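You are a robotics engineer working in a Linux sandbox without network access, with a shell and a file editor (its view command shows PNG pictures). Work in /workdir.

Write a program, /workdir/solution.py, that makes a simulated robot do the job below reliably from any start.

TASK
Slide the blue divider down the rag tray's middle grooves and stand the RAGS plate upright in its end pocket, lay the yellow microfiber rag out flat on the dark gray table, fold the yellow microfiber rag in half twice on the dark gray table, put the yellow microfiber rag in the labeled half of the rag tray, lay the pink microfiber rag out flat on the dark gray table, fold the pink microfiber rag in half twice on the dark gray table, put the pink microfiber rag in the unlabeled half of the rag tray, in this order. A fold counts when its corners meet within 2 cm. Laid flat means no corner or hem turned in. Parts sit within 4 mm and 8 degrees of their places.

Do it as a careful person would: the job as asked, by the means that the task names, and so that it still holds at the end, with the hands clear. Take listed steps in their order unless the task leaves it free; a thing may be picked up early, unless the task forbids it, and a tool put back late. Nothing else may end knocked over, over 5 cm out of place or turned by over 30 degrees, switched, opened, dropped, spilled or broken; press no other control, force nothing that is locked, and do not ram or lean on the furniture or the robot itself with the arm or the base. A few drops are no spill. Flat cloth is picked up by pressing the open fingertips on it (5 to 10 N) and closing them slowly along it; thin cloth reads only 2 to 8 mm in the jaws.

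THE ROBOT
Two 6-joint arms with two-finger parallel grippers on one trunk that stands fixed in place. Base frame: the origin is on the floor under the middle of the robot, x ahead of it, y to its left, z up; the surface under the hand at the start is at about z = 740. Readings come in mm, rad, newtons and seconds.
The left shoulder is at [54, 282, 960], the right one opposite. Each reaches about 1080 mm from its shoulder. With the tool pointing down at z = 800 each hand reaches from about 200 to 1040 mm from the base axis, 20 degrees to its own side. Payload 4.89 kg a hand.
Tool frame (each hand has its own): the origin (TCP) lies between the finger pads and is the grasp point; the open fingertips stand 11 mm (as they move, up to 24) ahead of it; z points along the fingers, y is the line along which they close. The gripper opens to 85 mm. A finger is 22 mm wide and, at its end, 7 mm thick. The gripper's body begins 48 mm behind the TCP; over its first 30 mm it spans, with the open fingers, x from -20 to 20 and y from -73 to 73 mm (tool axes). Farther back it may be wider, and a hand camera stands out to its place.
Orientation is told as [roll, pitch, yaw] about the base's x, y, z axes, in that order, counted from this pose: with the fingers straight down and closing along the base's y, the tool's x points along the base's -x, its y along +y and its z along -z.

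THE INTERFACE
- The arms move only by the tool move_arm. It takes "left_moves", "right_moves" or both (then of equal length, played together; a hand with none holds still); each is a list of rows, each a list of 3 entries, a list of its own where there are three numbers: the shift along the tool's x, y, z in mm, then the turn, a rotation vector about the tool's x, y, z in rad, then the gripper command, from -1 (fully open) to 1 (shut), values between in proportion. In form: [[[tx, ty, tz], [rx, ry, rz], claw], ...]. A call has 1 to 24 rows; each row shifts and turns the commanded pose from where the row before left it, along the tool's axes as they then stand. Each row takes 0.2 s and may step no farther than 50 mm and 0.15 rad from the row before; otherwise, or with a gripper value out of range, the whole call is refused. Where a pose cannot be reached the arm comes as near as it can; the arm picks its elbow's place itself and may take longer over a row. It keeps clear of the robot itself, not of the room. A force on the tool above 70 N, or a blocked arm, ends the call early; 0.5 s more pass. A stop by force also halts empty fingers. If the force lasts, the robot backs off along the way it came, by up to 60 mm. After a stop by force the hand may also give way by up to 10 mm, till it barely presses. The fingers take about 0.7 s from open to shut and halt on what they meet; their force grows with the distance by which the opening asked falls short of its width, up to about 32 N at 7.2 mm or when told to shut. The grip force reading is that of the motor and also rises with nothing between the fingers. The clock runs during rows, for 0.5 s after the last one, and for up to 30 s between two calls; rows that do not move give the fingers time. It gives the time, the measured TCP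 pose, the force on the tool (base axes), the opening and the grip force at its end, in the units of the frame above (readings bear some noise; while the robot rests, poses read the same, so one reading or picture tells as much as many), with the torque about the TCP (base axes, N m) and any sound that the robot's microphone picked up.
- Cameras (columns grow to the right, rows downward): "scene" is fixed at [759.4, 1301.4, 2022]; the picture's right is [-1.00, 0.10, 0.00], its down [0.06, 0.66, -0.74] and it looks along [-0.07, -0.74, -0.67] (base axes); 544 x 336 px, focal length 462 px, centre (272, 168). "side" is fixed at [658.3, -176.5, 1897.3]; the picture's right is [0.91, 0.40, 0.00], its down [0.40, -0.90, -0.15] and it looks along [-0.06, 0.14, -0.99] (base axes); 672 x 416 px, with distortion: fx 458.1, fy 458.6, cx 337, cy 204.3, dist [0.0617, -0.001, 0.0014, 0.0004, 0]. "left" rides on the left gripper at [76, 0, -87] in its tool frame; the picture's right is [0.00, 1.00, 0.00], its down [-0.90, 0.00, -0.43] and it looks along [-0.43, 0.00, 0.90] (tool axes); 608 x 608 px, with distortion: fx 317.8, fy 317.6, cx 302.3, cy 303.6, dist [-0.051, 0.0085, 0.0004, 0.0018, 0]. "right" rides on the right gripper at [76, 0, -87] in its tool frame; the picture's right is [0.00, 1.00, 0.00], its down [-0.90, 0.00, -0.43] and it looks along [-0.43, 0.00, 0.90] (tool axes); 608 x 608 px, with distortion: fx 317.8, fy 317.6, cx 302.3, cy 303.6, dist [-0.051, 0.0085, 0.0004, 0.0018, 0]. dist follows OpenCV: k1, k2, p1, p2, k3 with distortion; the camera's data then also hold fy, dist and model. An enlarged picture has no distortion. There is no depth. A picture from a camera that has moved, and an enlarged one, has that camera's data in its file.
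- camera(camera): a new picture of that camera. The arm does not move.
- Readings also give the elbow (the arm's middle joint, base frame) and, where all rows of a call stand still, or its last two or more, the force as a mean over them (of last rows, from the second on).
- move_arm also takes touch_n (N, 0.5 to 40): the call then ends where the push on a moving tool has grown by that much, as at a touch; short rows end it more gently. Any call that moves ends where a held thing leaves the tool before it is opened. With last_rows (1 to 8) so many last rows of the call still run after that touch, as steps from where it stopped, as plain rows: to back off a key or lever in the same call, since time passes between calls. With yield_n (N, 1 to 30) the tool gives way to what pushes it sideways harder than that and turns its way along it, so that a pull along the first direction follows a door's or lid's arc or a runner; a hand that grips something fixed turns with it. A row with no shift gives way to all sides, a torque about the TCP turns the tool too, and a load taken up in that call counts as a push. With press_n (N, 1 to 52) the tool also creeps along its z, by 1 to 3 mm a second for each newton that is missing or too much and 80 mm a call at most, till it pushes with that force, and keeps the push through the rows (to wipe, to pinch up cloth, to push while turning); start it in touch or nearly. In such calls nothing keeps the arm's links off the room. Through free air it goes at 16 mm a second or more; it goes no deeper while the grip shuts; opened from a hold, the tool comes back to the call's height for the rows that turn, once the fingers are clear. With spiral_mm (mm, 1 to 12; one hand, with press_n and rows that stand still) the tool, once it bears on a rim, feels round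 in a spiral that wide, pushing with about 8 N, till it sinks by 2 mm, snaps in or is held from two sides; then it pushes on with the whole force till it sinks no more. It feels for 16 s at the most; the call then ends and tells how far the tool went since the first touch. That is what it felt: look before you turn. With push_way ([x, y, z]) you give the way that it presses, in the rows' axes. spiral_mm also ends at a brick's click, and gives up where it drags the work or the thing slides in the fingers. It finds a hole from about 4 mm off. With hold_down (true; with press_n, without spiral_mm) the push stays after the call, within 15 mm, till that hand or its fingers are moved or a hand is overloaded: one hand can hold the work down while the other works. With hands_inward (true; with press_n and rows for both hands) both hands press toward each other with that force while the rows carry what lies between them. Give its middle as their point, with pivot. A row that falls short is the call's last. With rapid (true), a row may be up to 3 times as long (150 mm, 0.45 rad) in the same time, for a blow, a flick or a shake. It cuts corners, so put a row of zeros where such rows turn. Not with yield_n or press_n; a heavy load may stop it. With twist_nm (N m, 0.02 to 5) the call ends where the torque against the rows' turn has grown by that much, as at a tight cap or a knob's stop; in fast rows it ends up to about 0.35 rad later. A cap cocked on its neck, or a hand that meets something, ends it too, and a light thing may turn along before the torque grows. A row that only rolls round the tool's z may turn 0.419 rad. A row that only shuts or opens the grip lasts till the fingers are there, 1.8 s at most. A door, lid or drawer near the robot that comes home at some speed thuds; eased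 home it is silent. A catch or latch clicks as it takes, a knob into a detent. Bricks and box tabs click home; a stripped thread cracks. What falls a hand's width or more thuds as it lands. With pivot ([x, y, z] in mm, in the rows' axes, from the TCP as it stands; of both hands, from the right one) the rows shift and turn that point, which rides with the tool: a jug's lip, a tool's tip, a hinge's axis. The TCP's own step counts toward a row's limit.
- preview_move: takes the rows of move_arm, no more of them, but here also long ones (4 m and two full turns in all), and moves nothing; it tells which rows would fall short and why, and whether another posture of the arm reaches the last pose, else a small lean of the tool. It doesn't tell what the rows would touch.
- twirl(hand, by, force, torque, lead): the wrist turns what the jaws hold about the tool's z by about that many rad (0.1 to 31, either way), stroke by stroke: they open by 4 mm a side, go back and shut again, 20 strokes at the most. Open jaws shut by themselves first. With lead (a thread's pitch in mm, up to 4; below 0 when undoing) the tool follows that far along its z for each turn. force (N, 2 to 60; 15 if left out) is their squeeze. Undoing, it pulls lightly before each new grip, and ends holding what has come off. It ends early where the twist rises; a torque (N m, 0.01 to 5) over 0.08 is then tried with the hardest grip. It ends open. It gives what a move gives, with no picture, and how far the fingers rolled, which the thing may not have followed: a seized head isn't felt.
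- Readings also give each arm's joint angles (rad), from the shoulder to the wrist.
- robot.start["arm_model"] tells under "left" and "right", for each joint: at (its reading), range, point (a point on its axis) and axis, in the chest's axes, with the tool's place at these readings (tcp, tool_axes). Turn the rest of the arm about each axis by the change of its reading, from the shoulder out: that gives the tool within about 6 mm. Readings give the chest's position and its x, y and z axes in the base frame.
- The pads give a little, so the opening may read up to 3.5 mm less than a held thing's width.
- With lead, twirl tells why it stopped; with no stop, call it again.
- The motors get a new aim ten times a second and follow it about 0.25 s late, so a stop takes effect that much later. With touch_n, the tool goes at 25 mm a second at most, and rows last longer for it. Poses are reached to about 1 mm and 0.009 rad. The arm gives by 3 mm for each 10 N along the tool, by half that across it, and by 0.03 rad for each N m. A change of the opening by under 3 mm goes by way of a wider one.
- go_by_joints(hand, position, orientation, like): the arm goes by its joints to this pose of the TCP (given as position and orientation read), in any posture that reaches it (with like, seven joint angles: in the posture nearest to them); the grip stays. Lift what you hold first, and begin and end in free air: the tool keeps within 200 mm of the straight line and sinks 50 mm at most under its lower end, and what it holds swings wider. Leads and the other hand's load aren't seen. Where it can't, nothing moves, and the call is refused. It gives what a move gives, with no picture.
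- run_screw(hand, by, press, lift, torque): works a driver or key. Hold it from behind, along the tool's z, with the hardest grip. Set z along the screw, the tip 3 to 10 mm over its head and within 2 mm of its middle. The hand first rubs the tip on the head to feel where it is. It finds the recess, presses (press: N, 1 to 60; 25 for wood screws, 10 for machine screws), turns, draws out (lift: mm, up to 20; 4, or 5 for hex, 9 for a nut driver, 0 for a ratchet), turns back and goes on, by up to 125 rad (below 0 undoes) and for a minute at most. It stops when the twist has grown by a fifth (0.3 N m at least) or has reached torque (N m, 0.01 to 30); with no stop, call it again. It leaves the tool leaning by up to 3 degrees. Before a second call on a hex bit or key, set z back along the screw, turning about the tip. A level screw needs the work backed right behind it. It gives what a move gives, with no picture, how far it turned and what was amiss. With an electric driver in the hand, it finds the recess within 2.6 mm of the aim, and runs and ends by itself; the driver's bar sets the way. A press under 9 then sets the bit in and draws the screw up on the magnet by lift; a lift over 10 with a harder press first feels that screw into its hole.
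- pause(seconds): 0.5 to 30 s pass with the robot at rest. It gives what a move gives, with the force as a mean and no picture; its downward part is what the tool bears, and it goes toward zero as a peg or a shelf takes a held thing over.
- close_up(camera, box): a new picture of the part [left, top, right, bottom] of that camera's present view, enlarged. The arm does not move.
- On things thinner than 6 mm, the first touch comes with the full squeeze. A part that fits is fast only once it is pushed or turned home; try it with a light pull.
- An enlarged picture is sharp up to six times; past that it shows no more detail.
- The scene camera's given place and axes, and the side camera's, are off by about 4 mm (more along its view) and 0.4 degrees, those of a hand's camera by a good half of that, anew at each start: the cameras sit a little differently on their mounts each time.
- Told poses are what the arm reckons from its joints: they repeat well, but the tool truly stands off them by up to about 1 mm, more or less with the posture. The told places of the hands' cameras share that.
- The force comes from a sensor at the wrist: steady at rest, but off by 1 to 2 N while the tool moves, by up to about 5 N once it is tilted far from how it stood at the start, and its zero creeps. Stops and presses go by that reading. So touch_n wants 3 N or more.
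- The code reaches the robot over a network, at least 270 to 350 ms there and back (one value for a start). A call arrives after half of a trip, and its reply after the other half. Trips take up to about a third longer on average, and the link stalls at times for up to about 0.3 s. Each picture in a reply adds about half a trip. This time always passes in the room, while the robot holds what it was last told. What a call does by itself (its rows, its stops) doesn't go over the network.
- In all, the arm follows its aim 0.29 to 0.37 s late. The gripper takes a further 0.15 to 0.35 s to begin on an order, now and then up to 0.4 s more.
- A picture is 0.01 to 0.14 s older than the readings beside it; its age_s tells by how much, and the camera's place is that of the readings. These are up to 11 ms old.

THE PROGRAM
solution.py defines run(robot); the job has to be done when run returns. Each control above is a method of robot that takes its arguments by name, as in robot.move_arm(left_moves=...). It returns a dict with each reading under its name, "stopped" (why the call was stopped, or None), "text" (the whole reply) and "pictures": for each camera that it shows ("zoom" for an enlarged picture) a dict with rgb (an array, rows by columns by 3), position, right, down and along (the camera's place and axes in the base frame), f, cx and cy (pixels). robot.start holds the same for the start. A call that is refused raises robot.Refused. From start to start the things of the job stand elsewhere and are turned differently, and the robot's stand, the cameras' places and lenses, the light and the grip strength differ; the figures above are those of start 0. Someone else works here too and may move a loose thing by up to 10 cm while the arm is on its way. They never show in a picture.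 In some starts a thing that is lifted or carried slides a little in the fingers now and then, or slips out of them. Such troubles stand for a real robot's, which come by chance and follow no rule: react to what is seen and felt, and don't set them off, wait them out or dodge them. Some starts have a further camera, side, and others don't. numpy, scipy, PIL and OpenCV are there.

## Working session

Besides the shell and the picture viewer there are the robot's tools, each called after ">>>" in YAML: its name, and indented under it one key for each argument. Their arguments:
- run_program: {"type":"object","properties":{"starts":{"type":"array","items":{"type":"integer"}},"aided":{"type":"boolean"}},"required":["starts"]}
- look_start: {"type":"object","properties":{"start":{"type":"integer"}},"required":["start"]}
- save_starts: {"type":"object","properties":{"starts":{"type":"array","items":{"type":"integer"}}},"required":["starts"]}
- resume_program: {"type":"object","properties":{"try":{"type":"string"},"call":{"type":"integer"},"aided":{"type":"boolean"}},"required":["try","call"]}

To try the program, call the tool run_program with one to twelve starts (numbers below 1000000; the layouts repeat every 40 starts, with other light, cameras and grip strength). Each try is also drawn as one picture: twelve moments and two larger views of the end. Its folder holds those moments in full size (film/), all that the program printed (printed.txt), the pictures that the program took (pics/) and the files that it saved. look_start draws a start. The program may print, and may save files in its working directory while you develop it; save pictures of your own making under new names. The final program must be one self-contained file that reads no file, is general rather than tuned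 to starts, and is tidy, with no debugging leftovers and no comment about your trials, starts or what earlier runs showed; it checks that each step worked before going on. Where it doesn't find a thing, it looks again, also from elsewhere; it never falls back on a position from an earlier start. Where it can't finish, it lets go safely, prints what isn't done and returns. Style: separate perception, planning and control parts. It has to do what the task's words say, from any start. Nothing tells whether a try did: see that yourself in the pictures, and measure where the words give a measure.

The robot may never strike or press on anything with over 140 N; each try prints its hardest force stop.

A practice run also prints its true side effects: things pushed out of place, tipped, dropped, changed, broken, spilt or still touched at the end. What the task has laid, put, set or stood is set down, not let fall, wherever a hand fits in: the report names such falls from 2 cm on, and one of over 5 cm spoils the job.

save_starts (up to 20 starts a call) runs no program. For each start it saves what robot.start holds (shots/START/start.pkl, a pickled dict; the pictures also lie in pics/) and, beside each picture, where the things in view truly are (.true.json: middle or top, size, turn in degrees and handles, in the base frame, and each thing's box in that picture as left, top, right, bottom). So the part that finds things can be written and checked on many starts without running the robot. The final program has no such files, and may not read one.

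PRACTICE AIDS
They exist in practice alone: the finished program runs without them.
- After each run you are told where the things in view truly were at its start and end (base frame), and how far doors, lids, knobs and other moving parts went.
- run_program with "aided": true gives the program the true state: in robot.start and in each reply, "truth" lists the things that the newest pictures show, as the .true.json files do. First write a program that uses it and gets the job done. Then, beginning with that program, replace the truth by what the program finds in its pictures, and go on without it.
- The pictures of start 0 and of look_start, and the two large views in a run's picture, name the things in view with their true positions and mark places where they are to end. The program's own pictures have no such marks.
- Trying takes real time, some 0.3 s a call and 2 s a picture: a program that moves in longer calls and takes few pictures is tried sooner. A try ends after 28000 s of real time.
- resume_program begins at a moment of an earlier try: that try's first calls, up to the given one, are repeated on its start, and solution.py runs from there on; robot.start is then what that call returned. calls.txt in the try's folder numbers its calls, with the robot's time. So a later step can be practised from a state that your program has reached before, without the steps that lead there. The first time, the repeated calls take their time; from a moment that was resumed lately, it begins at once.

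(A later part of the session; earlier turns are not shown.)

```bash
cd /workdir; cat src/d2_fold_plan.py; cat src/d1_cloth_plan.py
```

```text
# ---------------------------------------------------------------- planning: spreading, folding and stowing

DRAW = ((60.0, 320.0), (-30.0, 305.0), (-30.0, 225.0), (110.0, 115.0), (195.0, 35.0))
SPREAD_END = 294.0
FOLD_END = 284.0
STAGE = 35.0


def place_at_edge(table, blocks, size, then):
    """The y at the table's front edge with room of this size for a rag, where both hands clamp it most easily."""
    costs = {}
    for y in np.arange(10, table.left - 165, 20):
        room = rectangle(np.array([table.front + size[0] / 2, y]), 0, size[0], size[1] + 36)
        if y / 500 < min(costs.values(), default=np.inf) and all(gap_between(room, b.outline) > 0 for b in blocks):
            grips = {h: (np.array([table.front + 3, y + SIDE[h] * (size[1] / 2 - GRIP_INSET)]), OVERHANG + 3) for h in HANDS}
            clamps = plan_clamps(grips, blocks, then)
            if clamps:
                costs[y] = y / 500 + sum(clamp.cost for clamp in clamps.values())
    if not costs:
        raise Trouble("there is no room on the table to lay out a rag")
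    return min(costs, key=costs.get)


def work_places(table, blocks):
    """The middle of the place where rags are turned and spread, and the y at which one and two layers are folded."""
    spread_y = place_at_edge(table, blocks, (325, RAG_SIDE + 8),
                             lambda hand, clamp: spread_paths(hand, clamp, table.front, clamp.tips[1]))
    fold_y = {layers: place_at_edge(table, blocks, (305, RAG_SIDE / layers),
                                    lambda hand, clamp: fold_paths(clamp, table.front, layers))
              for layers in (1, 2)}
    return np.array([table.front + 175, spread_y]), fold_y


def best_side(view, way, liking=0.5):
    """The most trusted side of the rag, with some liking for those that face this way."""
    sides = view.sides()
    if not sides:
        raise Trouble("the rag shows no side")
    return max(sides, key=lambda side: side.trust + liking * side.outward @ way)


def hang_and_draw(clamp, front, y):
    """A rag is lifted till it hangs by its corners; then it is lowered before the table and drawn over its edge."""
    slants = [max(clamp.last_slant, 0) * share for share in (0.5, 0, 0, 0.5, 1)]
    path = [clamp.pose(np.array([front + x, y]), height, slant) for (x, height), slant in zip(DRAW, slants)]
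    return clamp.lift(120)[:2] + path[:1], path[1:]


def spread_paths(hand, clamp, front, y):
    """The ways to hang the rag up, to draw it onto the table and to let go."""
    hang, draw = hang_and_draw(clamp, front, y)
    release = clamp.turn_over(np.array([front + SPREAD_END, y]), 0.4 * SIDE[hand])
    return [hang, draw + release[:1], release[1:]]


def free_end(clamp, front):
    """Where the rag's other end is expected, behind the clamp, when it has been drawn onto the table for a fold."""
    return np.array([front + FOLD_END + clamp.bite - RAG_SIDE, clamp.tips[1]])


def fold_paths(clamp, front, layers, end=None):
    """The ways to hang the rag up, to draw it onto the table and double it back most of the way, to lay the held
    end on the free one, and to let go. The middle of the pads ends over `end`."""
    hang, draw = hang_and_draw(clamp, front, clamp.tips[1])
    far, expected = np.array([front + FOLD_END, clamp.tips[1]]), free_end(clamp, front) + AHEAD * clamp.bite
    end = expected if end is None else end
    release = clamp.slip_out(end, layers)
    low = release[0].tips[2] - TABLE_Z

    def arc(share, slant):
        xy = far + (expected - far) * share + (end - expected) * np.clip((share - 0.7) / 0.2, 0, 1)
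        return clamp.pose(xy, low + 80 * np.sin(np.pi * share), slant)

    back = [arc(share, np.interp(share, [0, 0.6], [clamp.last_slant, 0])) for share in (0, 0.15, 0.3, 0.45, 0.58, 0.7)]
    lay = [arc(share, clamp.slant * part) for share, part in ((0.8, 0.45), (0.9, 0.9))]
    return [hang, draw + back, lay + release[:1], release[1:]]


def stow_paths(hand, clamp, middle, way, diagonal):
    """Lifts a folded rag by a corner, carries it and lays it along a diagonal of its half of the tray."""
    end, hang = middle + way * (diagonal / 2 - clamp.bite - 18), diagonal - clamp.bite
    yaw = clamp.yaw + heading(-way)

    def pose(back, height, slant=0.0, opening=0.0, rows=1):
        return held_at(hand, end - way * back, height, yaw, way * slant, opening, rows)

    lift = clamp.lift(hang)
    return [lift + [lift[-1].raised(85), pose(hang - 10, hang + 85), pose(hang - 10, hang + 15)],
            [pose(hang - 35, hang - 2), pose(0.55 * hang, 0.72 * hang, 0.15), pose(0.22 * hang, 0.38 * hang, 0.2),
             pose(0, 19, 0.2)],
            [pose(0, 19, 0.2, 18, 3), pose(0, 19, 0.2, 18), pose(-2, 64, 0.15, 18, 5), pose(-2, 115, 0, 18)]]


# ---------------------------------------------------------------- planning: gripping cloth

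OVERHANG = 22.0
GRIP_INSET = 27.0
EDGE_OFFSET = np.array([36.0, 24.0])
CORNER_OFFSET = np.array([19.0, 19.0])


class Clamp(NamedTuple):
    """Cloth that juts out over the table's edge is taken from below and above, which leaves no crease.

    The fingers meet at `tips`, by `bite` within the hem. The wrist leans toward the robot by `slant` as they do,
    and toward it by `last_slant` (below zero: away) where they let go; all along it leans left by `splay`."""
    tips: np.ndarray
    bite: float
    yaw: float
    splay: float
    slant: float
    last_slant: float

    @property
    def cost(self):
        """Splayed fingers wrinkle the cloth most."""
        return 2 * abs(self.splay) + (0.7 - self.slant) + 0.5 * (self.last_slant + 0.2)

    def pose(self, xy, height, slant, opening=0.0, rows=1):
        """The pose with the end of the near finger's pad over xy, at this height."""
        pose = Pose(np.zeros(3), *tipped(self.yaw, LEFT * self.splay, -AHEAD * slant), opening, rows)
        closing = np.array([np.cos(slant), 0, np.sin(slant)])
        return pose._replace(point=at_height(xy, TABLE_Z + height) + closing * opening / 2 - pose.tips)

    def path(self, layers):
        """The lower finger comes in deep, then rises with the drooping cloth on its pad."""
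        under, top = -self.bite * np.cos(self.slant), 4 + 9 * abs(np.sin(self.splay))
        deep = max(under - 20, top + 3 + 4 * layers - 84 * np.sin(self.slant))
        rows = ((self.bite + 16, 30, 84, 1), (self.bite + 16, deep, 84, 1), (5, deep, 84, 1),
                (4 + self.bite * (1 - np.sin(self.slant)), max(under, deep + 8), 76, 3), (5, top - 2, 52, 3),
                (0, top, 36 + 2 * layers, 1), (0, top, 2 + 2 * layers, 5), (0, top, 0, 2))
        return [self.pose(self.tips - AHEAD * out, height, self.slant, opening, count)
                for out, height, opening, count in rows]

    def turn_over(self, xy, sideways):
        """Lets go at xy of an end that has been drawn away from the robot: the near finger wipes it flat."""
        low, slant = 7 + 10 * abs(np.sin(self.splay)), self.last_slant
        level = max(slant, 0.0)
        rows = ((0, 7, slant, 0, 1), (0, 6, slant, 12, 2), (2, 3, level, 26, 2), (self.bite + 8, 0, level, 26, 4),
                (self.bite + 8, 60, level, 26, 1))
        return [self.pose(xy + (AHEAD + LEFT * sideways) * out, low + up, *how) for out, up, *how in rows]

    def slip_out(self, xy, layers):
        """Lets go at xy, over so many layers, of an end that points to the robot: the lower finger slips from under it."""
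        low = 6 + 2 * layers + 9 * abs(np.sin(self.splay))
        held = self.pose(xy, low + 3, self.slant)
        rows = ((self.bite + 6, 0, 30, 6), (self.bite + 12, 2, 34, 1), (self.bite + 12, 60, 34, 1))
        return [held, held.but(opening=10)] + [self.pose(xy - AHEAD * back, low + up, self.slant, *how) for back, up, *how in rows]

    def lift(self, length):
        """Peels the cloth off the table till this length of it hangs from the fingers."""
        return [self.pose(self.tips + AHEAD * 0.6 * length * (1 - np.cos(t)), 4 + length * np.sin(t),
                          self.slant * (1 - t / (np.pi / 2))) for t in np.linspace(0, np.pi / 2, 5)[1:]]


def clamp_choices(hand, tips, bite, blocks, then):
    """For each splay, the most level clamp that the arm can follow through.

    then(hand, clamp) gives the paths that come after it."""
    for splay in (0.0, 0.1 * SIDE[hand], -0.15, -0.3, -0.45, 0.8 * SIDE[hand]):
        for yaw in SIDE[hand] * np.array([-np.pi / 2, np.pi / 2]):
            clamps = (Clamp(tips, bite, yaw, splay, slant, 0.0) for slant in np.arange(0.7, 0.39, -0.05))
            first = next((c for c in clamps if followable(hand, c.path(1), blocks)), None)
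            clamps = (first._replace(last_slant=slant) for slant in np.arange(-0.2, 0.45, 0.1) if first)
            clamp = next((c for c in clamps if followable(hand, c.path(1)[-1:] + sum(then(hand, c), []), blocks)), None)
            if clamp:
                yield clamp
                break


def plan_clamps(grips, blocks, then):
    """A clamp for each hand's grip (tips, bite), such that the arms keep clear of each other; or None."""
    choices = [clamp_choices(hand, *grip, blocks, then) for hand, grip in grips.items()]
    for chosen in sorted(itertools.product(*choices), key=lambda pair: sum(clamp.cost for clamp in pair)):
        clamps = dict(zip(grips, chosen))
        paths = [[{h: pose} for pose in c.path(1) + sum(then(h, c), [])] for h, c in clamps.items()]
        if len(grips) == 1 or all(clearance({**a, **b}) > 8 for a, b in zip(*paths)):
            return clamps
    return None


def straightening(side, x, y, offset):
    """For each hand, how a fingertip moves a corner of the side till it faces the robot at this x: from, to, twist."""
    span = min(RAG_SIDE, len(side.points) + 40 * (side.first.trust + side.second.trust) - 6)
    moves = {}
    for hand, corner, inward in zip(HANDS, (side.first, side.second), side.inward):
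        within = offset * [1, -SIDE[hand]]
        twist = wrap(heading(np.sign(within)) - heading(inward))
        moves[hand] = corner.point + turned(within, -twist), np.array([x, y + SIDE[hand] * span / 2]) + within, twist
    return moves


def plan_draw(moves, blocks):
    """Paths for a fingertip of each hand that make these moves; or None."""
    options = []
    for hand in HANDS:
        start, goal, twist = moves[hand]
        paths = [[held_at(hand, start + (goal - start) * [share ** 2, share], 6, yaw - twist * (1 - share),
                          LEFT * SIDE[hand] * splay * (1 - share)) for share in (0, 0.35, 0.7, 1)]
                 for splay in (0.0, 0.2, 0.4) for yaw in (0.0, -SIDE[hand] * np.pi / 2, SIDE[hand] * np.pi / 2)]
        options.append([path for path in paths if followable(hand, path, blocks)])
    for pair in sorted(itertools.product(*options), key=lambda pair: sum(norm(path[0].lean) for path in pair)):
        rows = [[path[0].raised(70) for path in pair], *zip(*pair)]
        if all(clearance(dict(zip(HANDS, poses))) > 12 for poses in rows):
            return dict(zip(HANDS, pair))
    return None


def plan_brush(corner, inward, depth, blocks):
    """A hand and its path just over the cloth and out over a corner, which turns a flap back; or None."""
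    for hand in HANDS if inward[1] < 0 else HANDS[::-1]:
        for yaw in both_ways(inward):
            path = [standing_at(hand, corner + inward * at, yaw, 0).raised(height - 6)
                    for at, height in ((depth, 60), (depth, 4.5), (-14, 4), (-14, 60))]
            if followable(hand, path, blocks):
                return hand, path
    return None
```

```bash
cd /workdir; cat src/a_base.py src/b1_pictures.py src/b2_rags.py
```

```text
"""Fits the rag tray's divider and plate, then flattens, folds and stows two rags.

Parts of this file: geometry, perception, planning, control, the job.
Lengths are in mm, angles in rad and forces in N, all in the robot's base frame.
"""
import copy
import itertools
import re
from typing import Callable, NamedTuple

import cv2
import numpy as np
from scipy import ndimage, optimize
from scipy.spatial.transform import Rotation

TABLE_Z = 740.0
HANDS = ("left", "right")
SIDE = {"left": 1, "right": -1}


class Trouble(Exception):
    """A step did not go as planned."""


# ---------------------------------------------------------------- geometry

UP = np.array([0.0, 0.0, 1.0])
AHEAD = np.array([1.0, 0.0])
LEFT = np.array([0.0, 1.0])
UPRIGHT = np.zeros(2)
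TOOL_DOWN = np.diag([-1.0, 1.0, -1.0])


def norm(v):
    return np.linalg.norm(v, axis=-1)


def unit(v):
    v = np.asarray(v, float)
    return v / np.maximum(norm(v), 1e-9)[..., None]


def across(v):
    """The level vector v, turned by a quarter turn to the left."""
    return np.stack([-v[..., 1], v[..., 0]], -1)


def heading(v):
    return np.arctan2(v[..., 1], v[..., 0])


def direction(angle):
    return np.stack([np.cos(angle), np.sin(angle)], -1)


def wrap(angle):
    return (angle + np.pi) % (2 * np.pi) - np.pi


def at_height(xy, z):
    xy = np.asarray(xy, float)[..., :2]
    return np.concatenate([xy, np.broadcast_to(z, xy.shape[:-1])[..., None]], -1)


def turn(rotation_vector):
    return cv2.Rodrigues(np.asarray(rotation_vector, float))[0]


def rectangle(middle, angle, length, width):
    along = direction(angle)
    signs = np.array([[1, 1], [-1, 1], [-1, -1], [1, -1]]) / 2
    return middle[:2] + signs @ np.array([along * length, across(along) * width])


def turned(v, angle):
    return v * np.cos(angle) + across(v) * np.sin(angle)


def hull(points):
    return cv2.convexHull(np.asarray(points, np.float32))[:, 0].astype(float)


def gap_between(first, second):
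    """The widest straight gap between two convex polygons; below zero where they overlap."""
    normals = unit(across(np.vstack([np.roll(p, 1, 0) - p for p in (first, second)])))
    a, b = first @ normals.T, second @ normals.T
    return np.maximum(b.min(0) - a.max(0), a.min(0) - b.max(0)).max()


class Block(NamedTuple):
    """A box that stands on the table, with its length along `angle`."""
    middle: np.ndarray
    angle: float
    size: np.ndarray

    @property
    def outline(self):
        return rectangle(self.middle, self.angle, *self.size[:2])

    def reversed(self):
        return self._replace(angle=wrap(self.angle + np.pi))

    def facing(self, angle):
        """The same box, with the end that points nearer to this angle as its front end."""
        return self if np.cos(self.angle - angle) > 0 else self.reversed()

    def shifted(self, by):
        return self._replace(middle=self.middle + by)

    def world(self, points):
        """Points given along, across and above the box's middle on the table, in the base frame."""
        points = np.asarray(points, float)
        return at_height(self.middle + turned(points[..., :2], self.angle), TABLE_Z + points[..., 2])

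    def distance(self, points):
        local = at_height(abs(turned(points[..., :2] - self.middle, -self.angle)), points[..., 2] - TABLE_Z)
        return norm(np.maximum(local - self.size * [0.5, 0.5, 1], 0))


def tip_reach(opening):
    """How far the fingertips stand ahead of the TCP at this opening."""
    return np.sqrt(57.3 ** 2 - (opening / 2 - 5.5) ** 2) - 32.8


class Pose(NamedTuple):
    """A hand's pose: turned by yaw, then with its wrist leant toward `lean` by that vector's length."""
    point: np.ndarray
    yaw: float = 0.0
    lean: np.ndarray = UPRIGHT
    opening: float = 85.0
    rows: int = 1

    @property
    def axes(self):
        return turn(at_height(across(self.lean), 0)) @ turn(UP * self.yaw) @ TOOL_DOWN

    @property
    def tips(self):
        return self.point + self.axes[:, 2] * tip_reach(self.opening)

    def but(self, **changes):
        return self._replace(**{"rows": 1, **changes})

    def raised(self, by):
        return self.but(point=self.point + UP * by)

    def above(self, z):
        return self.raised(max(0.0, z - self.point[2]))

    def toward(self, other, share):
        return Pose(*(a + (b - a) * share for a, b in zip(self[:4], other[:4])))


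def yaw_and_lean(axes):
    lean = -unit(axes[:2, 2]) * np.arctan2(norm(axes[:2, 2]), -axes[2, 2])
    return heading((turn(at_height(across(lean), 0)).T @ axes @ TOOL_DOWN)[:, 0]), lean


def tipped(yaw, lean, more):
    """Yaw and lean of a hand that is leant once more."""
    new_yaw, new_lean = yaw_and_lean(turn(at_height(across(more), 0)) @ Pose(None, yaw, lean).axes)
    return yaw + wrap(new_yaw - yaw), new_lean


def tips_at(xy, height, yaw, lean=UPRIGHT, opening=0.0, rows=1):
    """The pose with the fingertips' middle over xy and their lowest edge at this height over the table."""
    axes = Pose(None, yaw, lean).axes
    sag = 11 * abs(axes[2, 0]) + (opening / 2 + 7) * abs(axes[2, 1])
    point = at_height(xy, TABLE_Z + height + sag) - axes[:, 2] * tip_reach(opening)
    return Pose(point, yaw, lean, opening, rows)


def closing_along(way):
    """The yaw at which the fingers close along this way; half a turn more does so too."""
    return heading(way) - np.pi / 2


# ---------------------------------------------------------------- perception: pictures

class Picture:
    """A picture with its camera's model."""

    def __init__(self, data):
        self.rgb = np.ascontiguousarray(data["rgb"])
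        self.eye = np.array(data["position"], float)
        self.axes = unit([data["right"], data["down"], data["along"]])
        self.focal = np.array([data["f"], data.get("fy", data["f"])], float)
        self.centre = np.array([data["cx"], data["cy"]], float)
        self.dist = np.array(data.get("dist", np.zeros(5)), float)
        self.size = np.array(self.rgb.shape[1::-1])

    def corrected(self, fix):
        """The picture with its camera shifted (mm) and turned (rad) along its own axes."""
        other = copy.copy(self)
        other.eye, other.axes = self.eye + fix[:3] @ self.axes, turn(fix[3:]) @ self.axes
        return other

    def _distorted(self, flat):
        k1, k2, p1, p2, k3 = self.dist
        x, y = flat[..., 0], flat[..., 1]
        r = np.minimum(x * x + y * y, 3)
        gain = 1 + r * (k1 + r * (k2 + r * k3))
        return np.stack([x * gain + 2 * p1 * x * y + p2 * (r + 2 * x * x),
                         y * gain + p1 * (r + 2 * y * y) + 2 * p2 * x * y], -1)

    def pixels(self, points):
        seen = (np.asarray(points, float) - self.eye) @ self.axes.T
        return self.centre + self.focal * self._distorted(seen[..., :2] / np.maximum(seen[..., 2:], 1e-3))

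    def rays(self, pixels):
        flat = wanted = (np.asarray(pixels, float) - self.centre) / self.focal
        for _ in range(6):
            flat = flat + wanted - self._distorted(flat)
        return at_height(flat, 1.0) @ self.axes

    def on_level(self, pixels, z):
        rays = self.rays(pixels)
        return self.eye[:2] + rays[..., :2] * ((z - self.eye[2]) / rays[..., 2:])

    def shows(self, points):
        pixels = self.pixels(points)
        return ((pixels > 3) & (pixels < self.size - 4)).all(-1)

    def colours(self, points, image=None):
        pixels = self.pixels(points).astype(np.float32)
        return cv2.remap(self.rgb if image is None else image, pixels[..., 0], pixels[..., 1], cv2.INTER_LINEAR)

    def box_round(self, points):
        pixels = self.pixels(points)
        half = min(np.ptp(pixels, axis=0).max(), self.size.min()) / 2
        middle = np.clip((pixels.min(0) + pixels.max(0)) / 2, half, self.size - half)
        return [*(middle - half), *(middle + half)]


class TopView:
    """A picture redrawn as a map of one level, with +x up and +y to the left."""

    def __init__(self, picture, middle, half, z=TABLE_Z + 2, grain=1.0):
        self.middle, self.grain = np.array(middle[:2], float), grain
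        self.half = np.ceil(np.broadcast_to(half, 2) / grain)
        rows, columns = np.mgrid[:2 * self.half[0], :2 * self.half[1]]
        self.points = self.world(np.stack([columns, rows], -1))
        self.rgb = picture.colours(at_height(self.points, z))
        self.shown = picture.shows(at_height(self.points, z))

    def world(self, pixels):
        return self.middle - (np.asarray(pixels, float)[..., ::-1] - self.half) * self.grain

    def pixel(self, points):
        return (self.half - (np.asarray(points, float)[..., :2] - self.middle) / self.grain)[..., ::-1]


def colour_mask(rgb, colour):
    r, g, b = np.moveaxis(cv2.GaussianBlur(rgb, (0, 0), 0.7).astype(np.float32) + 4, -1, 0)
    if colour == "yellow":
        return (b < 0.56 * g) & (g > 0.78 * r) & (g < 1.2 * r) & (g > 30)
    return (g < 0.78 * r) & (b > 1.02 * g) & (r > 40)


def largest_outline(mask):
    closed = cv2.morphologyEx(mask.astype(np.uint8), cv2.MORPH_CLOSE, np.ones((3, 3)))
    contours, _ = cv2.findContours(closed, cv2.RETR_EXTERNAL, cv2.CHAIN_APPROX_NONE)
    return max(contours, key=cv2.contourArea)[:, 0] if contours else None


# ---------------------------------------------------------------- perception: rags

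RAG_SIDE = 294.0


class Corner(NamedTuple):
    """A point of a rag's outline; trust tells how much it looks like one of the rag's own corners."""
    index: int
    point: np.ndarray
    trust: float


class Side(NamedTuple):
    """The outline from one corner to another, with the cloth on its left."""
    first: Corner
    second: Corner
    points: np.ndarray
    hem: float

    @property
    def chord(self):
        return self.second.point - self.first.point

    @property
    def outward(self):
        return -across(unit(self.chord))

    @property
    def inward(self):
        """At each end, the way into the cloth along the rag's diagonal."""
        return (turned(unit(self.points[30] - self.points[6]), np.pi / 4),
                turned(unit(self.points[-30] - self.points[-6]), -np.pi / 4))

    @property
    def bulge(self):
        return abs((self.points - self.first.point) @ across(unit(self.chord))).max()

    @property
    def belly(self):
        """How far the side bulges outward."""
        return ((self.points - self.first.point) @ self.outward).max()

    @property
    def trust(self):
        return self.first.trust + self.second.trust + 1.5 * self.hem - abs(len(self.points) - RAG_SIDE + 15) / 110


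def evenly_spaced(outline):
    """A closed outline, smoothed, turning left, with a point for each mm."""
    outline = ndimage.gaussian_filter1d(outline, 2, axis=0, mode="wrap")
    if cv2.contourArea(outline.astype(np.float32), True) < 0:
        outline = outline[::-1]
    run = np.cumsum(norm(outline - np.roll(outline, 1, 0)))
    return np.stack([np.interp(np.arange(run[-1]), run, outline[:, i], period=run[-1]) for i in (0, 1)], -1)


def fit_line(points):
    """The line (a, b, c) with a x + b y + c = 0 through most of the points."""
    dx, dy, x, y = cv2.fitLine(np.asarray(points, np.float32), cv2.DIST_L1, 0, 0.01, 0.01).ravel()
    return np.array([-dy, dx, dy * x - dx * y], float)


def side_lengths(corners):
    return norm(np.roll(corners, -1, 0) - corners)


def rag_outline(picture, colour, middle, half, grain):
    top = TopView(picture, middle, half, grain=grain)
    pixels = largest_outline(colour_mask(top.rgb, colour))
    if pixels is None or cv2.contourArea(pixels) * grain ** 2 < 4000:
        return None
    return evenly_spaced(top.world(pixels))


class RagView:
    """A rag as a hand's camera sees it from above."""

    def __init__(self, picture, colour, middle, half=300):
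        self.picture, self.colour = picture, colour
        self.outline = rag_outline(picture, colour, middle, half, 0.5)
        if self.outline is None:
            raise Trouble(f"the {colour} rag is not in view")
        self.area = cv2.contourArea(self.outline.astype(np.float32))
        self.middle = (self.outline.min(0) + self.outline.max(0)) / 2
        moments = cv2.moments(self.outline.astype(np.float32))
        self.centroid = np.array([moments["m10"], moments["m01"]]) / moments["m00"]
        self.hem = self._hem()

    def _hem(self):
        """For each point of the outline, how clearly the hem, which is of a richer colour, runs along it (0 to 1)."""
        inward = across(unit(np.roll(self.outline, -3, 0) - np.roll(self.outline, 3, 0)))

        def paleness(depths):
            colours = self.picture.colours(at_height(self.outline + inward * depths[:, None, None], TABLE_Z + 2))
            colours = ndimage.gaussian_filter1d(colours.mean(0) + 1.0, 3, axis=0, mode="wrap")
            return np.log(colours.min(1) / colours.max(1))

        return np.clip((paleness(np.arange(6.5, 13, 0.5)) - paleness(np.arange(2, 4, 0.5)) - 0.01) / 0.05, 0, 1)

    def stretch(self, first, last):
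        return np.arange(first, last) % len(self.outline)

    def corners(self):
        before, after = self.outline - np.roll(self.outline, 13, 0), np.roll(self.outline, -13, 0) - self.outline
        bend = wrap(heading(after) - heading(before))
        found = []
        for i in np.flatnonzero((bend == ndimage.maximum_filter1d(bend, 25, mode="wrap")) & (bend > 0.6)):
            arms = self.stretch(i - 27, i - 4)[::-1], self.stretch(i + 5, i + 28)
            ways = [unit(self.outline[arm[-4]] - self.outline[arm[0]]) for arm in arms]
            angle = np.arccos(ways[0] @ ways[1])
            sharp = np.clip((bend[i] / (np.pi - angle) - 0.7) / 0.2, 0, 1)
            square = np.exp(-((angle - np.pi / 2) / 0.45) ** 2)
            hems = [self.hem[arm].mean() for arm in arms]
            trust = square * (0.5 + 0.5 * sharp) * (0.2 + 0.3 * max(hems) + 0.5 * min(hems))
            found.append(Corner(i, self.outline[i], trust))
        return found

    def sides(self):
        """Stretches of the outline from corner to corner, those most like a side of the rag first."""
        found = []
        for a, b in itertools.permutations(self.corners(), 2):
            between = self.stretch(a.index, a.index + (b.index - a.index) % len(self.outline))
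            if 140 < len(between) < 380 and norm(a.point - b.point) > 110:
                found.append(Side(a, b, self.outline[between], self.hem[between].mean()))
        return sorted(found, key=lambda side: -side.trust)

    def frame(self, way=-AHEAD):
        """Where the outline's four sides meet: near right, far right, far left, near left, as seen from this way."""
        corners = cv2.boxPoints(cv2.minAreaRect(self.outline.astype(np.float32))).astype(float)
        for _ in range(2):
            lines = []
            for a, b in zip(np.roll(corners, 1, 0), corners):
                along = unit(b - a)
                share = (self.outline - a) @ along / norm(b - a)
                near = (abs(share - 0.5) < 0.35) & (abs((self.outline - a) @ across(along)) < 40)
                lines.append(fit_line(self.outline[near] if near.sum() > 20 else [a, b]))
            meets = np.cross(lines, np.roll(lines, -1, 0))
            if abs(meets[:, 2]).min() > 0.5:
                corners = meets[:, :2] / meets[:, 2:]
        corners = corners[np.argsort(heading(corners - corners.mean(0)))]
        return np.roll(corners, -np.argmax(corners @ turned(way, np.pi / 4)), 0)

    def missing(self, corners):
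        """How far the outline stays from each of these corners."""
        return norm(self.outline - corners[:, None]).min(1)

    def is_square(self):
        """Whether the rag shows its whole square with its hem, but perhaps for the corners."""
        return (side_lengths(self.frame()).min() > 0.95 * RAG_SIDE and self.area > 0.92 * RAG_SIDE ** 2
                and self.hem.mean() > 0.8)

    def is_flat(self):
        frame = self.frame()  #dev
        dev.note('flat?', side_lengths(frame), self.missing(frame), round(self.area / RAG_SIDE ** 2, 3), round(self.hem.mean(), 2))  #dev
        return self.is_square() and self.area > 0.97 * RAG_SIDE ** 2 and self.missing(self.frame()).max() < 8
```

```bash
cd /workdir; cat src/e1_arms.py src/e2_scene.py src/f0_part_ctl.py
```

```text
# ---------------------------------------------------------------- control: the arms

def each(things, pick):
    return {h: pick(thing) for h, thing in things.items()}


class Arms:
    """Plays paths of poses on the robot and keeps its newest readings."""

    def __init__(self, robot):
        self.robot = robot
        self.reading = robot.start
        self.fixes = {h: np.zeros(6) for h in HANDS}
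        self.loaded = set()
        self.asked = {h: 0.0 if self.width(h) < 12 else min(85.0, self.width(h)) for h in HANDS}

    def width(self, hand):
        return self.reading[hand + "_gripper_width"]

    def force(self, hand):
        return np.array(self.reading[hand + "_ft_force"])

    def pose(self, hand):
        axes = Rotation.from_euler("xyz", self.reading[hand + "_orientation"]).as_matrix() @ TOOL_DOWN
        point = np.array(self.reading[hand + "_position"], float)
        return unwound(hand, Pose(point, *yaw_and_lean(axes), self.asked[hand]))

    def aim(self, hand):
        """The commanded pose: the measured one, less what the arm gives to a load."""
        pose, force = self.pose(hand), self.force(hand)
        if norm(force) < 4:
            return pose
        return pose.but(point=pose.point - pose.axes @ ([0.15, 0.15, 0.3] * (force @ pose.axes)))

    def aims(self):
        return {h: self.aim(h) for h in HANDS}

    @staticmethod
    def _rows(hands, poses):
        return {h + "_moves": [
            [((b[h].point - a[h].point) @ a[h].axes).tolist(),
             Rotation.from_matrix(a[h].axes.T @ b[h].axes).as_rotvec().tolist(),
             float(np.clip(1 - b[h].opening / 42.5, -1, 1))] for a, b in zip(poses, poses[1:])] for h in hands}

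    def move(self, paths, speed=220, **options):
        """Plays the paths. Returns None if they were played to their ends, else what ended them."""
        rapid = {"rapid": True} if speed > 240 else {}
        starts = self.aims()
        poses = [starts, *steps(starts, paths, speed / 5, 0.33 if rapid else 0.135)]
        for first in range(0, len(poses) - 1, 24):
            part = poses[first:first + 25]
            self.reading = self.robot.move_arm(**self._rows(paths, part), **rapid, **options)
            why = self.reading["stopped"] or "".join(re.findall(r".*out of reach.*", self.reading["text"]))
            row = re.search(r"row (\d+)", why)
            last = part[min(int(row[1]), len(part) - 1)] if row else part[-1]
            self.asked.update({h: last[h].opening for h in paths})
            dev.moved(self, paths, len(part) - 1, why, options)  #dev
            if why:
                return why
        return None

    def look(self, hand, box=None):
        if box is None:
            data = self.robot.camera(camera=hand)["pictures"][hand]
        else:
            data = self.robot.close_up(camera=hand, box=[int(round(b)) for b in box])["pictures"]["zoom"]
        return Picture(data).corrected(self.fixes.get(hand, np.zeros(6)))

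    def must(self, paths, **options):
        why = self.move(paths, **options)
        if why:
            raise Trouble(why)

    def rise(self, hands, by):
        """Lifts empty hands off what they touch."""
        goals = {h: [self.aim(h).raised(by)] for h in hands}
        if "left the tool" in (self.move(goals) or ""):
            self.move(goals)

    def go(self, goals, still=()):
        """Takes the hands to their goals through free air. One with no goal goes to rest, unless it is to be still."""
        starts = self.aims()
        goals = {h: goals.get(h) or rest_pose(h, goals.values()) for h in HANDS if h not in still}
        goals.update({h: goals[h].but(opening=0.0) for h in self.loaded})
        for paths in ways_through_air(starts, goals):
            if passable(starts, paths):
                return self.must(paths, speed=220 if self.loaded else 420)
        raise Trouble("no clear way for the arms")

    def look_from(self, hand, pose):
        self.go({hand: pose})
        return self.look(hand)

    def settle(self, hand, pose):
        """Goes to the pose and takes out what is left of the arm's error."""
        for _ in range(4):
            self.must({hand: [pose]})
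            now = self.pose(hand)
            dev.note('  residual', ((now.point - pose.point) @ pose.axes * 10).round(), round(wrap(now.yaw - pose.yaw) * 1e3), now.lean * 1e3)  #dev
            if norm(now.point[:2] - pose.point[:2]) < 0.35 and abs(wrap(now.yaw - pose.yaw)) < 0.003:
                return

    def drag(self, paths, speed, force=6):
        """Sets fingertips on a thing and moves it along with them."""
        self.go(each(paths, lambda p: p[0].raised(70)))
        self.must(each(paths, lambda p: p[:1]))
        self.must(each(paths, lambda p: [p[0].but(rows=5)]), press_n=force)
        sunk = {h: self.aim(h).point[2] - path[0].point[2] for h, path in paths.items()}
        self.move({h: [pose.raised(sunk[h]) for pose in path[1:]] for h, path in paths.items()}, speed, press_n=force)

    def rub(self, paths, speed=130, force=6):
        """Drags a thing and lifts the fingertips off it."""
        self.drag(paths, speed, force)
        self.rise(paths, 70)


# ---------------------------------------------------------------- control: looking round

def retried(step, times=3):
    """Runs step(attempt) till it ends without trouble."""
    for attempt in range(times):
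        try:
            return step(attempt)
        except Trouble as trouble:
            dev.note('RETRY', step.__name__, trouble)  #dev
            if attempt == times - 1:
                raise


class Scene:
    """Finds the things on the table with the hands' cameras and keeps where they were last seen."""

    def __init__(self, arms):
        self.arms = arms
        self.table = self.tray = self.holder = None
        self.spot = self.fold_y = None

    @property
    def blocks(self):
        return [self.tray, self.holder, self.table.wall]

    def half_middle(self, labeled):
        return self.tray.world([95 if labeled else -95, 0, 0])[:2]

    def survey(self, attempt):
        """Finds the table, the tray and the holder, and how the cameras truly sit on the hands."""
        arms = self.arms
        arms.go(WIDE_VIEWS[attempt])
        wide = {h: arms.look(h) for h in HANDS}
        front = table_edge(wide["right"], AHEAD, (280, 700), (-300, 0))
        self.table = Table(front, table_edge(wide["left"], LEFT, (400, 850), (front + 20, front + 260)))
        self.tray = self.search(brightness, TRAY_SIZE, 0.5, self.see_tray, [wide["right"]])
        self.calibrate_on_tray()
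        self.calibrate_on_edge()
        self.holder = self.search(woodiness, HOLDER_SIZE, 0.28, self.see_holder, [wide["right"], wide["left"]])

    def pictures(self):
        return (self.arms.look_from(hand, pose) for hand, pose in lookouts(self.table))

    def search(self, feature, size, least, see, taken=()):
        """Searches the table for a block till see(block) finds it there from close by."""
        for picture in itertools.chain(taken, self.pictures()):
            block, score = search_block(picture, feature, size, self.table.middle, self.table.half)
            dev.note('search', size, block.middle, round(score, 2))  #dev
            block = see(block) if score > least else None
            if block:
                return block
        raise Trouble("a thing is not to be found on the table")

    def see_tray(self, tray):
        picture = self.arms.look_from("right", overhead("right", tray.world([0, 0, 0]), 290, crosswise(tray)))
        found, score = search_block(picture, brightness, TRAY_SIZE, tray.middle, 320)
        return measure_block(picture, brightness, found.facing(tray.angle), 3.5) if score > 0.4 else None

    def see_holder(self, holder):
        """The holder, with the divider at its back. Once the divider is out, it is taken to face as before."""
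        for _ in range(3):
            picture = self.arms.look_from("right", overhead("right", holder.world([0, 0, 0]), 190, crosswise(holder)))
            before = holder
            holder, score = search_block(picture, woodiness, HOLDER_SIZE, holder.middle, 240)
            dev.keep('holder'); dev.note('holder', holder.middle, round(np.degrees(holder.angle), 1), round(score, 2), divider_contrast(picture, holder), divider_contrast(picture, holder.reversed()))  #dev
            if score > 0.38 and norm(holder.middle - before.middle) < 30:
                if self.holder:
                    return holder.facing(self.holder.angle)
                return max(holder, holder.reversed(), key=lambda block: divider_contrast(picture, block))
        return None

    def find_tray(self):
        self.tray = (self.see_tray(self.tray) or self.search(brightness, TRAY_SIZE, 0.5, self.see_tray)).facing(self.tray.angle)

    def find_holder(self):
        self.holder = self.see_holder(self.holder) or self.search(woodiness, HOLDER_SIZE, 0.28, self.see_holder)

    def calibrate_on_tray(self):
        """Views of the tray from opposite sides tell the right camera's fix and the end that has the pocket."""
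        arms, tray = self.arms, self.tray
        arms.fixes["right"] = np.zeros(6)
        views = ((0, 200, 0), (135, 260, 0), (-135, 260, np.pi), (0, 200, np.pi))
        pictures = [arms.look_from("right", overhead("right", tray.world([along, 0, 0]), distance, crosswise(tray) + flip))
                    for along, distance, flip in views]
        found = camera_fix(pictures, tray)
        if found is None:
            raise Trouble("the views of the tray disagree")
        fix, tray = found
        dev.note('fix', fix[:3], np.degrees(fix[3:]) * 10)  #dev
        arms.fixes["right"] = fix
        ends = [(pocket_contrast(picture.corrected(fix), block), block)
                for picture, block in zip(pictures[1:], (tray, tray.reversed()))]
        dev.note('pocket', [round(float(e[0]), 2) for e in ends])  #dev
        self.tray = max(ends, key=lambda end: end[0])[1]

    def calibrate_on_edge(self):
        """The right camera measures the table's front edge, and the left one is set to see it there too."""
        arms, front = self.arms, self.table.front
        arms.fixes["left"] = np.zeros(6)
        arms.go({h: viewpoint(h, at_height([front + 100, y], TABLE_Z), distance)
                 for h, y, distance in (("left", 200, 305), ("right", -90, 200))})
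        pictures = {h: arms.look(h) for h in HANDS}
        edges = {h: table_edge(pictures[h], AHEAD, (front - 25, front + 25), (-60, 140)) for h in HANDS}
        arms.fixes["left"][:3] = pictures["left"].axes[:, 0] * (edges["right"] - edges["left"])
        self.table = self.table._replace(front=edges["right"])
        dev.note('edge', round(front, 1), {h: round(e, 1) for h, e in edges.items()}, round(self.table.left))  #dev

    def choose_work_places(self):
        self.spot, self.fold_y = work_places(self.table, self.blocks)

    def find_rag(self, colour):
        """The middle of the rag, wherever it lies on the table."""
        for hand, pose in sorted(lookouts(self.table), key=lambda lookout: lookout[0]):
            outline = rag_outline(self.arms.look_from(hand, pose), colour, self.table.middle, self.table.half + 30, 2.0)
            if outline is not None:
                return (outline.min(0) + outline.max(0)) / 2
        raise Trouble(f"the {colour} rag is not on the table")


# ---------------------------------------------------------------- control: the flat parts

CARRY_Z = 885.0
NUDGES = ((0, 0), (0, 0), (0.8, 0), (-0.8, 0), (0, 0.7), (0, -0.7))


class PartWork:
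    """The right hand's work of taking a part from the holder to its place on the tray."""

    def __init__(self, arms, scene, part):
        self.arms, self.scene, self.part = arms, scene, part
        self.flip = self.offset = 0.0

    def draw_nearer(self):
        """Shifts the tray and the holder, if the upright hand doesn't reach the part's places in them."""
        arms, scene, part = self.arms, self.scene, self.part
        for _ in range(4):
            tray, holder = scene.tray, scene.holder
            for_tray = reach_shift(grip_pose(part, part.seated(tray)).raised(50), tray, [holder], scene.table)
            for_holder = reach_shift(grip_pose(part, part.standing(holder)).raised(30), holder, [tray], scene.table)
            dev.note('nearer', for_tray, for_holder)  #dev
            if for_tray is not None:
                scene.find_tray()
                arms.rub({"right": shift_path(scene.tray, tray.shifted(for_tray))}, 60, 12)
                scene.find_tray()
            elif for_holder is not None:
                arms.rub({"right": shift_path(holder, holder.shifted(for_holder))}, 60, 12)
                scene.find_holder()
            else:
                return
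        raise Trouble("the tray or the holder stays out of reach")

    def holds(self):
        return "right" in self.arms.loaded and self.arms.width("right") > 1

    def grasp(self, expected):
        """Measures the upright part where it is expected, grips it and lifts it. False if it isn't there."""
        arms, part = self.arms, self.part
        flip, self.flip = plan_flips(part, expected, part.seated(self.scene.tray))
        over = expected.world([0, 0, expected.size[2]]) - at_height(direction(expected.angle + flip) * (part.length - 70) / 2, 0)
        picture = arms.look_from("right", overhead("right", over, 110, expected.angle + flip))
        standing = measure_block(picture, part.feature, expected)
        dev.keep('see_' + part.name); dev.note('standing', standing and (standing.middle, round(np.degrees(standing.angle), 2), standing.middle - expected.middle))  #dev
        if standing is None:
            return False
        grip = grip_pose(part, standing, flip)
        arms.must({"right": [aloft("right", grip.but(opening=26), grip.point[2] + part.grip + 12)]})
        arms.settle("right", grip.but(opening=26, rows=2))
        arms.must({"right": [grip.but(opening=10), grip.but(rows=2)]})
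        if abs(arms.width("right") - part.thickness) > 2.5:
            self.let_go()
            return False
        arms.loaded.add("right")
        self.offset = (grip.point - arms.pose("right").point) @ grip.axes[:, 0]
        arms.look("right"); dev.keep('gripped'); dev.note('offset', round(self.offset, 2))  #dev
        arms.must({"right": [grip.raised(28).but(rows=4), aloft("right", grip, CARRY_Z)]}, speed=150)
        return True

    def take_from_holder(self):
        for _ in range(3):
            self.draw_nearer()
            if self.grasp(self.part.standing(self.scene.holder)):
                return True
            self.scene.find_holder()
        return False

    def lower(self, pose, by):
        """Lowers the part from this far above the pose till it touches. Returns by how much it stays above."""
        self.arms.settle("right", pose.raised(by))
        self.arms.move({"right": [pose.raised(-6).but(rows=int(by / 1.6))]}, touch_n=3.5)
        if not self.holds():
            raise Trouble(f"the {self.part.name} has slipped out of the fingers")
        now = self.arms.pose("right"); dev.note('  ended', ((now.point - pose.point) @ pose.axes * 10).round(), round(wrap(now.yaw - pose.yaw) * 1e3), now.lean * 1e3, self.arms.reading['right_moment'])  #dev
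        return self.arms.pose("right").point[2] - pose.point[2]

    def let_go(self):
        pose = self.arms.aim("right")
        self.arms.loaded.clear()
        self.arms.move({"right": [pose.but(opening=14), pose.but(opening=24)]})
        self.arms.rise(["right"], 50)

    def stand_in_tray(self):
        """Stands the part on its edge on the tray's floor and lets go. Returns it as it stands."""
        part = self.part
        self.scene.find_tray()
        tray = self.scene.tray
        standing = part.upright(tray.world([0 if part is DIVIDER else 95, 0, 0]), tray.angle, 3 + PART_HEIGHT)
        pose = grip_pose(part, standing, plan_flips(part, standing, standing)[0])
        self.arms.go({"right": aloft("right", pose, CARRY_Z)})
        self.lower(pose, 40)
        self.let_go()
        return standing

    def aim(self):
        """Holds the part over its place and measures the tray. Returns the pose in which the part is seated."""
        arms, scene, part = self.arms, self.scene, self.part
        for _ in range(4):
            seated = part.seated(scene.tray)
            inward = -direction(scene.tray.angle) * (0 if part is DIVIDER else 18)
            picture = arms.look_from("right", aloft("right", grip_pose(part, seated, self.flip), CARRY_Z, inward))
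            tray = measure_block(picture, brightness, scene.tray)
            dev.keep('hover'); dev.note('tray', tray and (tray.middle - scene.tray.middle, round(np.degrees(tray.angle - scene.tray.angle), 2)))  #dev
            if tray and norm(part.seated(tray).middle - seated.middle) < 6:
                scene.tray = tray
                seat = grip_pose(part, part.seated(tray), self.flip)
                return seat.but(point=seat.point - seat.axes[:, 0] * self.offset)
            scene.find_tray()
        raise Trouble("the tray can't be measured")

    def is_seated(self):
        """Seen from the side, against the tray's white floor, the top edge tells both place and height."""
        scene, part = self.scene, self.part
        seated = part.seated(scene.tray)
        views = [viewpoint("right", seated.world([0, 0, seated.size[2]]), 110, scene.tray.angle + np.pi + slew)
                 for slew in (0, 0.3, -0.3)]
        picture = self.arms.look_from("right", max(views, key=lambda pose: within_reach("right", pose)))
        scene.tray = measure_block(picture, brightness, scene.tray) or scene.tray
        seated = part.seated(scene.tray)
        seen = measure_block(picture, part.feature, seated)
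        dev.keep('seated'); dev.result(part.name, 'seen', seen and (turned(seen.middle - seated.middle, -seated.angle), round(np.degrees(seen.angle - seated.angle), 1)))  #dev
        return seen is not None and norm(seen.middle - seated.middle) < 2.5 and abs(seen.angle - seated.angle) < 0.05

    def install(self, attempt):
        """One try; a later one begins with the part in the hand, or wherever it has got to."""
        arms, part = self.arms, self.part
        if self.holds():
            if not self.grasp(self.stand_in_tray()):
                raise Trouble(f"the {part.name} has fallen over")
        else:
            arms.loaded.clear()
            if not self.take_from_holder():
                raise Trouble(f"the {part.name} is not in its holder")
        seat = self.aim()
        nudge = NUDGES[attempt % len(NUDGES)]
        short = self.lower(seat.but(point=seat.point + seat.axes[:, :2] @ nudge), 64 + PART_HEIGHT - part.seat_top)
        dev.result(part.name, nudge, 'short', round(short, 1))  #dev
        if short > 16:
            arms.look("right"); dev.keep('stuck')  #dev
            arms.must({"right": [aloft("right", seat, CARRY_Z)]}, speed=100)
            raise Trouble(f"the {part.name} catches on an edge")
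        self.let_go()
        if not self.is_seated():
            raise Trouble(f"the {part.name} doesn't sit in its place")
```

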